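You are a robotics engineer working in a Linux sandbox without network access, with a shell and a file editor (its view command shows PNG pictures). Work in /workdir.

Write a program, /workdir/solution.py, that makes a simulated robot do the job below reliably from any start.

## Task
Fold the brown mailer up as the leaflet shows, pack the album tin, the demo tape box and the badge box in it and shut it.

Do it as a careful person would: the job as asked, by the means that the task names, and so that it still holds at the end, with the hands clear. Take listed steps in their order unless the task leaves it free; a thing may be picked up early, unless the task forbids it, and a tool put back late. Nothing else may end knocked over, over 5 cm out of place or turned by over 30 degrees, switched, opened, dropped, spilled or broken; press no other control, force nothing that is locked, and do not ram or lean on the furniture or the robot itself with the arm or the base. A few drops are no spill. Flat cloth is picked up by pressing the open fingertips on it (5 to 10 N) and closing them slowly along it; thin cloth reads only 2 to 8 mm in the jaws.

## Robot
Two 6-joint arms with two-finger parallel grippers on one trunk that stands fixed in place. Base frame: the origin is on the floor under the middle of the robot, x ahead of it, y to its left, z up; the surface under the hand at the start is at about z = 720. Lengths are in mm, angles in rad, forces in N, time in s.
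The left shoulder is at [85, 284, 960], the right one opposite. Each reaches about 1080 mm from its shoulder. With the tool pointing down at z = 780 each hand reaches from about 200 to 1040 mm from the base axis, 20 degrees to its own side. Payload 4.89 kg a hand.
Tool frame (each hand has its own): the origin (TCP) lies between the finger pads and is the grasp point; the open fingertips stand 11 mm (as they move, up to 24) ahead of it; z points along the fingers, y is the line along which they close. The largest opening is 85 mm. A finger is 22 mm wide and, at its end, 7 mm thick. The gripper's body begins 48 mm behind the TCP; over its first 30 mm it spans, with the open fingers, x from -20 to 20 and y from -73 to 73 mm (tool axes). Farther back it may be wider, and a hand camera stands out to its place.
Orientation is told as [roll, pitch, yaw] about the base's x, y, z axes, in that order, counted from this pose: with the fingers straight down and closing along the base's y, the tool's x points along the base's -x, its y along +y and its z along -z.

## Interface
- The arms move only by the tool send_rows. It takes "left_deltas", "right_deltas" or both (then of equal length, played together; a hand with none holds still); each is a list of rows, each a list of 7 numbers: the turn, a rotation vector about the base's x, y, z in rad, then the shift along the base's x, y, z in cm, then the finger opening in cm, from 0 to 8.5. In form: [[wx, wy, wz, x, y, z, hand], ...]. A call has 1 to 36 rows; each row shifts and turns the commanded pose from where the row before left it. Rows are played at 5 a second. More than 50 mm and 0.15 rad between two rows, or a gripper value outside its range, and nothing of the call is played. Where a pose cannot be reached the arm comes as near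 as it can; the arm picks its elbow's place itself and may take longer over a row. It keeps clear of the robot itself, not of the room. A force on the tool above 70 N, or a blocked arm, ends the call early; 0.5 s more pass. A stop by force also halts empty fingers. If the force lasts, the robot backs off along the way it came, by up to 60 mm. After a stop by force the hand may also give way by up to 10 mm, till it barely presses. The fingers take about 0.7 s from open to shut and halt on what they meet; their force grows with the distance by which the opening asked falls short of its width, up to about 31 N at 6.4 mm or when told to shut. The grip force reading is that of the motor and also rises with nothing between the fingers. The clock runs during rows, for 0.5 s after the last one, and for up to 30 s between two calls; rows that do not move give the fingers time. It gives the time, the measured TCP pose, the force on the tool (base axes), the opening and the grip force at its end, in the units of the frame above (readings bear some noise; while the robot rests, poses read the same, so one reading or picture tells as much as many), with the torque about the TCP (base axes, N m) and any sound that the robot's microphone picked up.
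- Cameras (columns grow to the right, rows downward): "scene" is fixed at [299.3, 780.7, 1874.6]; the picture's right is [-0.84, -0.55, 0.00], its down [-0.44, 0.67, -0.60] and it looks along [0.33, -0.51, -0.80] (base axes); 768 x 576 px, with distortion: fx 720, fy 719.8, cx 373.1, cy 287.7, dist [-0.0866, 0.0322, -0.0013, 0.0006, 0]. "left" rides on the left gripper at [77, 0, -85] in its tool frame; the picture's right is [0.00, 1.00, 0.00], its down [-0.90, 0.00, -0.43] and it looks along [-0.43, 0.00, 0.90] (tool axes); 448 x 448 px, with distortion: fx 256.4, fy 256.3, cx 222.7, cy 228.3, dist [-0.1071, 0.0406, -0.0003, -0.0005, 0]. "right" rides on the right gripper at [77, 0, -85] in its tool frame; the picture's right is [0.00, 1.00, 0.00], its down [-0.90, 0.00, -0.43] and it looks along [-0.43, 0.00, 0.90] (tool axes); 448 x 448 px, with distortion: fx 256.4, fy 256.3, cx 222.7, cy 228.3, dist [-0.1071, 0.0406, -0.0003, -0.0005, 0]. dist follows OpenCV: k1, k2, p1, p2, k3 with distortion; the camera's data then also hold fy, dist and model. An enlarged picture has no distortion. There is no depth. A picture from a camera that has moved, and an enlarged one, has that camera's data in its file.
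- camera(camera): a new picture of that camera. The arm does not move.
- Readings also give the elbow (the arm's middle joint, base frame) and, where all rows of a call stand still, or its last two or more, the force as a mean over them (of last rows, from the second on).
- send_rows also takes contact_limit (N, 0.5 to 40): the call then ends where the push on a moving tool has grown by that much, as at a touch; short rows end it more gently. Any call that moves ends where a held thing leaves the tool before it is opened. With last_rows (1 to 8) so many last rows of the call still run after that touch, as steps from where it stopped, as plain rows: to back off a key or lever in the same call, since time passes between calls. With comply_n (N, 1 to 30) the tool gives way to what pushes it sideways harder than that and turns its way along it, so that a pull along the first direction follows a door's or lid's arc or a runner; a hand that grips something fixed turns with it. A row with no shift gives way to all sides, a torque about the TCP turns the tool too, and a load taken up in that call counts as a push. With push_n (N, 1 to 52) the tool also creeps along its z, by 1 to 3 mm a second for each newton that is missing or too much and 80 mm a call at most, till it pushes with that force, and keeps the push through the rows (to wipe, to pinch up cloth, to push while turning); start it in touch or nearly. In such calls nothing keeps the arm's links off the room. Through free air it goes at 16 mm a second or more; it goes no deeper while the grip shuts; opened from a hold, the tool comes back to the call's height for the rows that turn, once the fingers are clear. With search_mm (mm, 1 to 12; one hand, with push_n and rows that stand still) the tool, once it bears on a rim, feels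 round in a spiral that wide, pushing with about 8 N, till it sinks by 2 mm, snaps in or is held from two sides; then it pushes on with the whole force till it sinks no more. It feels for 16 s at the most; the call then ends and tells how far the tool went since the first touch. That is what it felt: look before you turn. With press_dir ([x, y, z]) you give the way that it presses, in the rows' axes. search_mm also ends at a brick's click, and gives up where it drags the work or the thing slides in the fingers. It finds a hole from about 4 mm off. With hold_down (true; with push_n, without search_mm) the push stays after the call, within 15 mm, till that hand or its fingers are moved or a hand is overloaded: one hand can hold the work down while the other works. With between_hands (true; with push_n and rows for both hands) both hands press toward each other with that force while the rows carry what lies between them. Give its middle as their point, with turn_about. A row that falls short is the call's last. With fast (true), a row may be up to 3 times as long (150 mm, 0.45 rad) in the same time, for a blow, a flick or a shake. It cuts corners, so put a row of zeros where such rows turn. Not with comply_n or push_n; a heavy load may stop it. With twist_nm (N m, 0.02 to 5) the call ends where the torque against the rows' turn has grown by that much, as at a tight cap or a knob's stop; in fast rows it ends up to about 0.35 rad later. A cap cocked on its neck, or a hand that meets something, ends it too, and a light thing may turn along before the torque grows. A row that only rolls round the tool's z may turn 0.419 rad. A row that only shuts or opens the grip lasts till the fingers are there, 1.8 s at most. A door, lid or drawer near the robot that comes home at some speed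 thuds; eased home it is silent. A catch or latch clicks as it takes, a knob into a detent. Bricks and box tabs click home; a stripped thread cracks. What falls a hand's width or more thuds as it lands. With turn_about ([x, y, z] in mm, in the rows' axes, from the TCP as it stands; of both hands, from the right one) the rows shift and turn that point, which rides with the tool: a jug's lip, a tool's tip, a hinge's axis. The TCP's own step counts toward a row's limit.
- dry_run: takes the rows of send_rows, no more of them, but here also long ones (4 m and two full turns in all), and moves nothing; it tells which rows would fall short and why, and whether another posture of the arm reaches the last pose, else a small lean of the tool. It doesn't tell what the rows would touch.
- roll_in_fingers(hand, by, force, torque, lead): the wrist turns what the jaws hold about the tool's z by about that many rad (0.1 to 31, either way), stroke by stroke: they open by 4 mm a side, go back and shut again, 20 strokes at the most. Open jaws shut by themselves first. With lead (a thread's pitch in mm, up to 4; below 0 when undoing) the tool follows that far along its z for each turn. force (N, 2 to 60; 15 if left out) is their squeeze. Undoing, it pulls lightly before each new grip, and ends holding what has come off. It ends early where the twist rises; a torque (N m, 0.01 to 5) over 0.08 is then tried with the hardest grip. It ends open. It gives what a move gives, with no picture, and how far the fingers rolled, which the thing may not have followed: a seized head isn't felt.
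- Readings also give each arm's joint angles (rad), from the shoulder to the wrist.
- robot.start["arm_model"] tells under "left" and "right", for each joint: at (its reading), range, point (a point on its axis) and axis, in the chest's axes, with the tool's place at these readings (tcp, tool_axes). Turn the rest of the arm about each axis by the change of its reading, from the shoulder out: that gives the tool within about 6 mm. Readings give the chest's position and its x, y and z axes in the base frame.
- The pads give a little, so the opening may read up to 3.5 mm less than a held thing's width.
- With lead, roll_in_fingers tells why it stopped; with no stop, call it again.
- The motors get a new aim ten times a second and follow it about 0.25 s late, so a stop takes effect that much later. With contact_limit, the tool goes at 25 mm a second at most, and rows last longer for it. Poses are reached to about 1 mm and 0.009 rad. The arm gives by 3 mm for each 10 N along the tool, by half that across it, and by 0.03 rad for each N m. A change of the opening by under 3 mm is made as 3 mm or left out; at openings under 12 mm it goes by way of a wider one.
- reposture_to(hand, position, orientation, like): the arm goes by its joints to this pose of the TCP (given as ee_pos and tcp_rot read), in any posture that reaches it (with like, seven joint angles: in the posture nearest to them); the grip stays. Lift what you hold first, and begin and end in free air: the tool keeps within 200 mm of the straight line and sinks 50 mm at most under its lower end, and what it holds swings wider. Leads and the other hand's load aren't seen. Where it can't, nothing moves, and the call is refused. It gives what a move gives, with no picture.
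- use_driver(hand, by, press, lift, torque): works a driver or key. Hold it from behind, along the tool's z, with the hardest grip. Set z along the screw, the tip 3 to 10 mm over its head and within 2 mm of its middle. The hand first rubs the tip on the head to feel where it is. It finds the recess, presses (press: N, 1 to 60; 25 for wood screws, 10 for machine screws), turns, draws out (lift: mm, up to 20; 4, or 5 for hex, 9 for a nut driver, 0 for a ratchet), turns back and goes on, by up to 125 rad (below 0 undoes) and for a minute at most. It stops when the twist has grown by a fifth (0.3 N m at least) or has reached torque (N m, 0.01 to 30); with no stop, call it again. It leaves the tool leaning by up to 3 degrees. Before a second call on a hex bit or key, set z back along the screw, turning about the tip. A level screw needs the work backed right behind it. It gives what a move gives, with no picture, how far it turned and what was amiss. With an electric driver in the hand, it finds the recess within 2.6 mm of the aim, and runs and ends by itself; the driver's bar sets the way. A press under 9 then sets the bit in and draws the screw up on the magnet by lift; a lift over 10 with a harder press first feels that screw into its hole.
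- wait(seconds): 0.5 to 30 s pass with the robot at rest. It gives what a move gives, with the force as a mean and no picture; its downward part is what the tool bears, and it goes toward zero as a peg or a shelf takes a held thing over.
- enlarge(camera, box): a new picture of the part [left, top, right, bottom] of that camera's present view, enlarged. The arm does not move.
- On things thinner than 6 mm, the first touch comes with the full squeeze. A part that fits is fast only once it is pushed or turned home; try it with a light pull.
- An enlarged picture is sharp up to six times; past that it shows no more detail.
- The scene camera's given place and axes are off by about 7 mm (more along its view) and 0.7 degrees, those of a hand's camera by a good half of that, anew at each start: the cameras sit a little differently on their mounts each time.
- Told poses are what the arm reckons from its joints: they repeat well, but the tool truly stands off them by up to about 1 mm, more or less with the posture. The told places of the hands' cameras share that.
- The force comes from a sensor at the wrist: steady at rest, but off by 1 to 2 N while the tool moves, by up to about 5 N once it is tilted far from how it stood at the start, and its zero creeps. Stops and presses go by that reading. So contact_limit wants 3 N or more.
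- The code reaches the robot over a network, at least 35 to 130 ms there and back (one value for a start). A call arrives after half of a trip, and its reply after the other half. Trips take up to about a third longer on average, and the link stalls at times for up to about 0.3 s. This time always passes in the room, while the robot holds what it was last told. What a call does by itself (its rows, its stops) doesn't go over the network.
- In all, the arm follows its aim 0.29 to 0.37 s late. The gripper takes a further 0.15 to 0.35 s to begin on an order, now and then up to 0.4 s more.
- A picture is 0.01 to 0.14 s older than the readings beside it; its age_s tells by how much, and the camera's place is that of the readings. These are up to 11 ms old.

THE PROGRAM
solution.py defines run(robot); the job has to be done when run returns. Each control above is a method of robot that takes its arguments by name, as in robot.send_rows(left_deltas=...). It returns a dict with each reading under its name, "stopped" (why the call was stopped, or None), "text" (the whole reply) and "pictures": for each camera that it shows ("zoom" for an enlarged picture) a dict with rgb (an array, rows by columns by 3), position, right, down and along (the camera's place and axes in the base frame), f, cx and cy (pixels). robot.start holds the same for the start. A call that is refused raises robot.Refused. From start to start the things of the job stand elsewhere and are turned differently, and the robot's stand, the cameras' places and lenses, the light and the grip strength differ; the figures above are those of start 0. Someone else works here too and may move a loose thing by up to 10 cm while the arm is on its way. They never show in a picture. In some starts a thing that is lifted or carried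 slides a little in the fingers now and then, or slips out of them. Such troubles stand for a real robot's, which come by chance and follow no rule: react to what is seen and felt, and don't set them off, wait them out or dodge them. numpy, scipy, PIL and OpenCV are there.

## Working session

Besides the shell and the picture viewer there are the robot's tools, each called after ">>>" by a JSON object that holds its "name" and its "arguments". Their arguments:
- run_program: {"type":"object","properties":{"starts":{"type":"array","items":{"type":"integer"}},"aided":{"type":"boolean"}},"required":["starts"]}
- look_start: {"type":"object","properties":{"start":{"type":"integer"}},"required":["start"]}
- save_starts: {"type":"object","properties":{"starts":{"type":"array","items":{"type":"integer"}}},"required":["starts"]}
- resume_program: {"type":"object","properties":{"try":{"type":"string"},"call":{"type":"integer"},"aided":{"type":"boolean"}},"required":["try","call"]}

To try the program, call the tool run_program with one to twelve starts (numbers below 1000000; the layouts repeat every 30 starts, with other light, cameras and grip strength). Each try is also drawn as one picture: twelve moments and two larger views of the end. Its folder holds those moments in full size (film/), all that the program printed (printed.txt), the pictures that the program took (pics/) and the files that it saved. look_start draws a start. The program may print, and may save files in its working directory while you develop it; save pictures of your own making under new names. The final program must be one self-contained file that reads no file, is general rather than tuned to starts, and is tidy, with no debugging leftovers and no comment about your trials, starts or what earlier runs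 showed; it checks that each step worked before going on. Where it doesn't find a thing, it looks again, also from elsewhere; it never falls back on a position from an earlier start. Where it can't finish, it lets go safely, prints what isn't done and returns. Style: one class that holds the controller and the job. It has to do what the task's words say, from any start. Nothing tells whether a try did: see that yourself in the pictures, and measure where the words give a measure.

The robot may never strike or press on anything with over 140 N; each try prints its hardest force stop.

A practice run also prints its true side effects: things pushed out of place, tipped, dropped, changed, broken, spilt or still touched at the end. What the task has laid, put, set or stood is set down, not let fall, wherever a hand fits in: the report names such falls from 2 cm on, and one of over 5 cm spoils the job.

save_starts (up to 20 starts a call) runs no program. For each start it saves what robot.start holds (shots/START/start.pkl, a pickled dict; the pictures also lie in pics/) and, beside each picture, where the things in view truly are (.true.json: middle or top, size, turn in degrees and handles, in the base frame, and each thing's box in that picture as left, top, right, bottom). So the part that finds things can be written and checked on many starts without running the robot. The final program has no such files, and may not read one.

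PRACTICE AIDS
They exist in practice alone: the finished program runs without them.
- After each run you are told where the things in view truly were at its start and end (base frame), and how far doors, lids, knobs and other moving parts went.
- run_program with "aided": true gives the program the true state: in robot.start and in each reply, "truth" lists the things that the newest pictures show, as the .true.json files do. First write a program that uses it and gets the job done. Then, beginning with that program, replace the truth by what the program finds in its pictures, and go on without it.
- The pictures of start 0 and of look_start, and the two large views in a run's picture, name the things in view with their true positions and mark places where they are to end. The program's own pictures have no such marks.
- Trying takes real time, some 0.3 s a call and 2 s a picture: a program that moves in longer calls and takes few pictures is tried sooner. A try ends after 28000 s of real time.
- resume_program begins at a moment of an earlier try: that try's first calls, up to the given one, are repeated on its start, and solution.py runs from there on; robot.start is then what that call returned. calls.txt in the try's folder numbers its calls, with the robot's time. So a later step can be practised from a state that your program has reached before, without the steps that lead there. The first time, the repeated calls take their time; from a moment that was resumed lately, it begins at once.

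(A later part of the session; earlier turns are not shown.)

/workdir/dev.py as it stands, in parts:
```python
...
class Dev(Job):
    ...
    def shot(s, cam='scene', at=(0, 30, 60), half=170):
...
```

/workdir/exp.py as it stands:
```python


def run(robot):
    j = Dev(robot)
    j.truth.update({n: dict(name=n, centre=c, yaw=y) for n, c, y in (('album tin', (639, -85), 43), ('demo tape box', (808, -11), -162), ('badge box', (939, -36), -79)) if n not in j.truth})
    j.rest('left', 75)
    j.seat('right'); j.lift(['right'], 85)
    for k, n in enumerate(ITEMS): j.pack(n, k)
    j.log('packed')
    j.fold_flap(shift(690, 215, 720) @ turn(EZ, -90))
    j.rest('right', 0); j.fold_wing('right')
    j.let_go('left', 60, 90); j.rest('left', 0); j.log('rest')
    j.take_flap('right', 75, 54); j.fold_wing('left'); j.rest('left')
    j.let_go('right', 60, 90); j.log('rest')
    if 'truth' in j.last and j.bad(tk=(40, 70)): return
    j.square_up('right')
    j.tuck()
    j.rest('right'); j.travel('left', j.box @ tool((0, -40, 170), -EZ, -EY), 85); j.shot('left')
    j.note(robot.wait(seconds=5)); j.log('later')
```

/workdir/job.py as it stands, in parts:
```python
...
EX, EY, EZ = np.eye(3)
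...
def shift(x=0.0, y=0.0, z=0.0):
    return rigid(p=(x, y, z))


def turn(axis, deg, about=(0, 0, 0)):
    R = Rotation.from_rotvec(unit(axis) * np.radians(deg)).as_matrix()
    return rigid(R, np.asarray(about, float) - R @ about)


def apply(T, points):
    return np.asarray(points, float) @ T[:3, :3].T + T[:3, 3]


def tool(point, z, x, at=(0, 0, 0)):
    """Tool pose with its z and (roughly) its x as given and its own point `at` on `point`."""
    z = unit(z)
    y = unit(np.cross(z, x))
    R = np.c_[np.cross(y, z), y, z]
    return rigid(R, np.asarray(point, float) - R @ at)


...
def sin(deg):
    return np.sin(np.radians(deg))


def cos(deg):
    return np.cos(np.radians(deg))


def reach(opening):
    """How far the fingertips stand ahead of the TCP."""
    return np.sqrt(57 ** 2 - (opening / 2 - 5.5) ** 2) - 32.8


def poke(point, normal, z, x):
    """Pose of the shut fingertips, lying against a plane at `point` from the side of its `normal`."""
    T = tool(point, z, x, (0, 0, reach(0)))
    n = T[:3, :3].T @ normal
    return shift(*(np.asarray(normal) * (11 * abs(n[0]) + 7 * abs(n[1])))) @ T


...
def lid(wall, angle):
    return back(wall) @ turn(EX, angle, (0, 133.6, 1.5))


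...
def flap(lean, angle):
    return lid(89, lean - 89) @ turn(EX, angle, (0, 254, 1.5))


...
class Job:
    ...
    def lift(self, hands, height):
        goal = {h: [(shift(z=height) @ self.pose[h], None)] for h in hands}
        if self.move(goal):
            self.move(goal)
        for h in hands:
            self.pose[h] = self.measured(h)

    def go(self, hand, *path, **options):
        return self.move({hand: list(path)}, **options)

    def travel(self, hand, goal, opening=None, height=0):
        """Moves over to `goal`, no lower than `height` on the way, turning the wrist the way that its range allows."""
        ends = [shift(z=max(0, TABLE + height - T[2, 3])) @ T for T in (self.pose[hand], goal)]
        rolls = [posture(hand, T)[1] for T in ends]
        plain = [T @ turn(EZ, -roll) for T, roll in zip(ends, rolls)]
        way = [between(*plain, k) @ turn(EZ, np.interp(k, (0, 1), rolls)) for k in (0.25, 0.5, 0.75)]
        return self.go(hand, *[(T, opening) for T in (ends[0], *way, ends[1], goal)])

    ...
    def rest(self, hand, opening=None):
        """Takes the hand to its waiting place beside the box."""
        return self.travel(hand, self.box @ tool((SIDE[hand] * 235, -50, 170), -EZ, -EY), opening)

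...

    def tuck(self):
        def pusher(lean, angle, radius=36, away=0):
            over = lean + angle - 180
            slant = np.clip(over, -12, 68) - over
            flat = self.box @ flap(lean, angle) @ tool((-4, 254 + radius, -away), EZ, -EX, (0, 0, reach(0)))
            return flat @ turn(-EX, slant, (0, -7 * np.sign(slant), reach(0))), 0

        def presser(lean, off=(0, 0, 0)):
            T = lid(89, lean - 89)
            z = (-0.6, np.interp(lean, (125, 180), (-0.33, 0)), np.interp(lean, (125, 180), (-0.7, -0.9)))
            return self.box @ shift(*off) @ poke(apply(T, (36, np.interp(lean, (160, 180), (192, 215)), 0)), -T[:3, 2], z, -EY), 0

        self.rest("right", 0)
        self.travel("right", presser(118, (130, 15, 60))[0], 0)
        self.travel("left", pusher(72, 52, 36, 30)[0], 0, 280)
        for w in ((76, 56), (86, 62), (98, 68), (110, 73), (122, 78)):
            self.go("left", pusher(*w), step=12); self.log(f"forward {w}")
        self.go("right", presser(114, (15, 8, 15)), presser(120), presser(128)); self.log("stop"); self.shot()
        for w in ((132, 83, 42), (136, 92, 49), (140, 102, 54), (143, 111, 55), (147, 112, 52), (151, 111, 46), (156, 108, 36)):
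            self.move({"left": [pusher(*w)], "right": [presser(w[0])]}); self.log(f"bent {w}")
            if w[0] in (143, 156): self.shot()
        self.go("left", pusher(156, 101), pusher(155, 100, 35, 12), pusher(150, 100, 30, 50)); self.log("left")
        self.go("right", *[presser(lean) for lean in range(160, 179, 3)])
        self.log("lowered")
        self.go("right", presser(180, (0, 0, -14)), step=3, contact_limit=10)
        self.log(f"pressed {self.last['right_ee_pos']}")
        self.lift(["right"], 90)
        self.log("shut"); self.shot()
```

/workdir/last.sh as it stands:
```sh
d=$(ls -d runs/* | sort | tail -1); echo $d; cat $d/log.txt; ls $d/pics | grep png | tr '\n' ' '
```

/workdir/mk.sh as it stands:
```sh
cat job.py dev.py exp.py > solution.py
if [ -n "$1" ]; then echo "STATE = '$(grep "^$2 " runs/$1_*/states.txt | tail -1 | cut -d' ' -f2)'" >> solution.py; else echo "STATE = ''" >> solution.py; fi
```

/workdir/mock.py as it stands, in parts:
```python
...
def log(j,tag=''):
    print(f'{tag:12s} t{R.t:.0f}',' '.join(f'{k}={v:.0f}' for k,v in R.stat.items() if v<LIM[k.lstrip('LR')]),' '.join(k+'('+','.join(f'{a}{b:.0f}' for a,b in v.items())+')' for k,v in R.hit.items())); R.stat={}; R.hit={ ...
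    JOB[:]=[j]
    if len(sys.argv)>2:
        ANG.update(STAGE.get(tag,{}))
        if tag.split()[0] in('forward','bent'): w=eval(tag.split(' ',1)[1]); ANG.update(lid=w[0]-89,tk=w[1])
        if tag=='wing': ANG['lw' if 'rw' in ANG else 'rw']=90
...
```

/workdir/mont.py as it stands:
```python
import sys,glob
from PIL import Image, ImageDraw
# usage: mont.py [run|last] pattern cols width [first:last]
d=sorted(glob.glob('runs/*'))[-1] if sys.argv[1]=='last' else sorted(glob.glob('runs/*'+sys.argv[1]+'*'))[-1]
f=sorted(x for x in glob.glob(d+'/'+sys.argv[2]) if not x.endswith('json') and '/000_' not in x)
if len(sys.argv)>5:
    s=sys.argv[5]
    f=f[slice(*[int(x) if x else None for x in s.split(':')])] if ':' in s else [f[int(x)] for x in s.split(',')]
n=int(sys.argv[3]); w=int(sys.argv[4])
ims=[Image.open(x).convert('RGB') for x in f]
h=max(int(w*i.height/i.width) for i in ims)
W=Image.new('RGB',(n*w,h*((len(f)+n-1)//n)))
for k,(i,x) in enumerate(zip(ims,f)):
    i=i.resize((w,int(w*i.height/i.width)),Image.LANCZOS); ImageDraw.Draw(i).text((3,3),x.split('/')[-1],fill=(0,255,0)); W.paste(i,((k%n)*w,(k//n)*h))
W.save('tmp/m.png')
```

```bash
cd /workdir && sh last.sh | grep -v STOP | sed -E 's/ (album|demo |badge)\[[^ ]*//g' | cut -c1-200 | tail -32; python3 mont.py last 'pics/*[mt].png' 3 400 -5:
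```

```text
#136 packed t266 M[1,-1,1],-87,0
#140 placed t273 RF[-2,-1,2] Rw9.5 M[-1,-2,2],-90,0 Ri=94
#143 flap held t280 Rw9.5 M[-1,-1,2],-90,0 tk=7 lid=-12
#144 flap t284 LF[0,-1,7] Lerr2 Rw9.5 M[-1,-1,2],-90,0 tk=115 lid=-37 B=86
#145 flap rest t286 Rw9.5 M[-1,-2,2],-90,0 tk=56 lid=-17 B=90
#150 wing t298 LF[-4,3,3] Lerr2 RF[4,-7,2] Rerr2 M[-2,-2,8],-89,6 rw=172 tk=54 lid=-8 Rt=85
#151 wing rest t300 LF[-2,-0,3] Rerr2 M[-2,-1,1],-90,0 tk=56 lid=-16 rw=91
#154 rest t308 Lerr2 RF[0,-2,-1] M[-2,-1,1],-90,0
#157 flap held t316 Lerr2 M[-2,-1,1],-90,0
#159 wing t323 LF[-5,-6,4] RF[2,3,0] Rerr2 M[-1,5,4],-91,3 lw=172 tk=53 lid=-10
#160 wing rest t325 Lerr2 M[-2,6,1],-90,0 lid=-13 lw=91
#163 rest t330 Lerr2 M[-2,6,1],-90,0
#166 squared t337 Lerr2 M[-2,0,1],-90,0
#172 forward (76, 56) t352 M[-2,0,1],-90,0
#173 forward (86, 62) t353 M[-2,0,1],-90,0 tk=63 lid=-6
#174 forward (98, 68) t354 M[-2,0,1],-90,0 tk=73 lid=6
#175 forward (110, 73) t356 M[-2,0,1],-90,0 tk=79 lid=17 B=91
#176 forward (122, 78) t358 LF[-0,-0,2] M[-2,0,1],-90,0 tk=86 lid=27
#177 stop t359 LF[-1,-2,2] RF[2,1,4] M[-3,-2,1],-91,0 tk=82 lid=31
#180 bent (132, 83, 42) t361 LF[-1,-1,4] M[-3,-2,1],-91,0 tk=87 lid=42
#181 bent (136, 92, 49) t362 LF[-1,-2,4] M[-3,-2,1],-91,0 tk=93 lid=49
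#182 bent (140, 102, 54) t363 LF[-2,-2,4] Rerr2 M[-4,6,1],-91,0 tk=96 lid=52
#183 bent (143, 111, 55) t364 LF[-1,-3,4] M[-4,9,1],-90,0 tk=102 lid=54
#185 bent (147, 112, 52) t365 LF[-2,-3,2] Lerr2 RF[1,0,3] M[-4,10,1],-91,0 tk=101 lid=58
#186 bent (151, 111, 46) t366 LF[-2,-3,2] RF[0,2,2] M[-3,10,1],-92,0 tk=99 lid=61
#187 bent (156, 108, 36) t367 LF[-2,-4,2] M[-3,11,1],-92,0 tk=92 lid=66
#189 left t368 LF[-2,-1,2] M[-3,10,1],-92,0 tk=59
#190 lowered t371 LF[-1,-1,2] M[-3,-3,1],-96,0 lid=86 tk=55
#191 pressed [672.9, 165.3, 820.1] t372 LF[-1,-1,2] M[-3,-3,1],-96,0 lid=87 tk=45 F=91
#192 shut t373 LF[-1,-2,2] M[-3,-3,1],-96,0 tk=51 lid=58
#197 later t387 Lerr2 M[-9,21,1],-84,0 tk=55 lid=46
111_right.png 123_right.png 127_right.png 139_right.png 143_right.png 157_right.png 170_right.png 217_scene.png 218_zoom.png 223_zoom.png 227_zoom.png 232_zoom.png 236_left.png 
```

View /workdir/tmp/m.png

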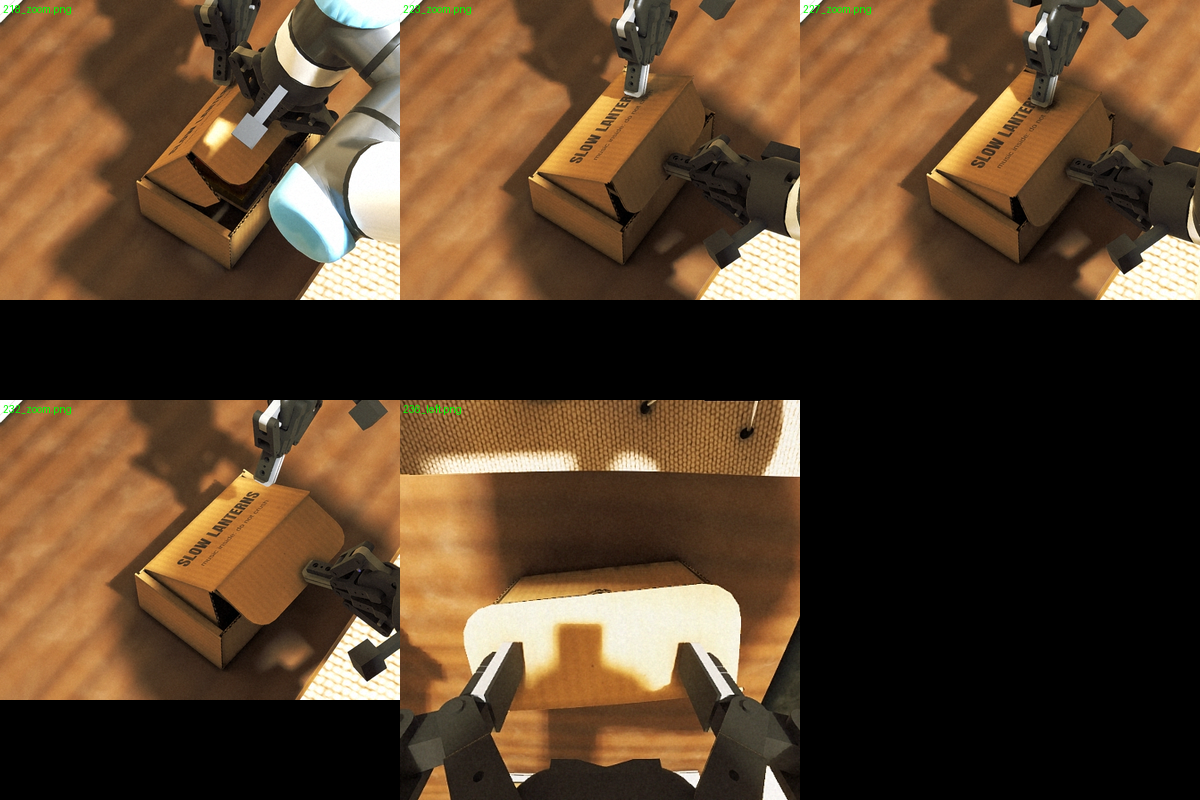

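```bash
cd /workdir
python3 - <<'E'
s=open('job.py').read()
a=s.index('    def tuck(self):')
s=s[:a]+'''    def flap_stick(self, lean, angle, away=0, across=40):
        slant = max(-12, 168 - lean - angle)
        flat = self.box @ flap(lean, angle) @ tool((across, 298, -away), EZ, -EX, (0, 0, reach(0)))
        return flat @ turn(-EX, slant, (0, -7 * np.sign(slant), reach(0))), 0

    def lid_stick(self, lean, off=(0, 0, 0)):
        T = lid(90, lean - 90)
        z = (-0.6, np.interp(lean, (125, 180), (-0.3, 0)), np.interp(lean, (125, 180), (-0.7, -0.9)))
        return self.box @ shift(*off) @ poke(apply(T, (36, 215, 0)), -T[:3, 2], z, -EY), 0

    def crease_lid(self):
        def guide(lean, angle, away=0):
            over = lean + angle - 180
            flat = self.box @ flap(lean, angle) @ tool((-15, 288, -away), EZ, -EX, (0, 0, reach(0)))
            return flat @ turn(-EX, max(8, -12 - over), (0, -7, reach(0))), 0

        self.rest("right", 0)
        self.travel("right", self.lid_stick(112, (130, 15, 50))[0], 0)
        self.travel("left", guide(72, 52, 30)[0], 0, 280)
        self.go("left", *[guide(*w) for w in ((76, 56), (86, 63), (97, 71), (108, 77), (119, 83))], step=12); self.log("forward (119,83)")
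        self.go("right", self.lid_stick(106, (15, 5, 10)), self.lid_stick(112), self.lid_stick(122))
        self.go("left", guide(122, 65), guide(122, 54, 10), guide(122, 50, 30)); self.log("forward (122,56)")
        self.go("right", *[self.lid_stick(lean) for lean in (*range(128, 171, 6), 170)]); self.log("forward (170,56)")
        self.go("right", *[self.lid_stick(lean) for lean in range(162, 113, -8)]); self.log("forward (130,56)")

    def tuck(self):
        def backstop(*off):
            z = (-cos(42) * cos(24), -cos(42) * sin(24), -sin(42))
            return self.box @ shift(*off) @ poke((58, 64, 25), EY, z, -EY), 0

        self.go("right", backstop(15, 20, 110), backstop(10, 15, 15), backstop()); self.log("stop")
        self.go("left", self.flap_stick(128, 54, 30))
        for w in ((130, 56), (137, 65), (141, 76), (141, 88), (140, 100), (140, 111), (145, 113), (150, 112), (154, 111)):
            self.go("left", self.flap_stick(*w), step=12); self.log(f"bent {w}")
            if w in ((140, 111), (154, 111)): self.shot()
        self.go("right", backstop(10, 15, 15), backstop(15, 20, 110), self.lid_stick(140), self.lid_stick(148), self.lid_stick(155)); self.log("on lid")
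        self.go("left", self.flap_stick(155, 102), self.flap_stick(153, 100, 12), self.flap_stick(145, 100, 50)); self.log("left")
        self.go("right", *[self.lid_stick(lean) for lean in range(160, 179, 3)])
        self.log("lowered")
        self.go("right", self.lid_stick(180, (0, 0, -14)), step=3, contact_limit=10)
        self.log(f"pressed {self.last['right_ee_pos']}")
        self.lift(["right"], 90)
        self.log("shut"); self.shot()
'''
open('job.py','w').write(s)
s=open('exp.py').read()
s=s.replace("    j.tuck()\n","    j.crease_lid(); j.tuck()\n").replace("j.travel('left', j.box @ tool((0, -40, 170), -EZ, -EY), 85); j.shot('left')","j.travel('left', j.box @ tool((0, -70, 160), -EZ, -EY), 85, 200); j.shot('left')")
open('exp.py','w').write(s)
E
sh mk.sh 025 72; python3 mock.py 0 c| tail -22
```

```text
rest         t148  
squared      t153  R:F(pad-3)
forward (119,83) t168  L:tk(pad-5,knu-2)
forward (122,56) t172  R:lid(pad-4) L:tk(pad4)
forward (170,56) t174  R:lid(pad-4,cpl-8,inn-8,palm-13) R:rw(knu2,cpl-8,inn-8,palm-12) R:tk(inn-7,cpl-8,palm-17)
forward (130,56) t176  
stop         t178  R:B(pad0) R:rbe(inn3) R:Ro(inn4)
bent (130, 56) t180  L:tk(pad-2)
bent (137, 65) t181  L:tk(pad-5)
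bent (141, 76) t182  L:tk(pad-4)
bent (141, 88) t183  L:tk(pad-5)
bent (140, 100) t184  L:tk(pad-4)
bent (140, 111) t185  L:tk(pad-5)
bent (145, 113) t186  L:tk(pad-0)
bent (150, 112) t187  L:tk(pad2)
bent (154, 111) t188  L:F(back0) L:tk(pad2)
on lid       t190  R:lid(pad-2)
left         t192  L:F(pad2)
lowered      t194  R:lid(pad-5,cpl-8,inn-8) R:rw(knu1,cpl-8) R:tk(inn3)
pressed [np.float64(669.9), np.float64(165.72378964491577), np.float64(805.097216906203)] t195  R:lid(pad-5) R:rw(knu4)
shut         t196  
later        t203  
```

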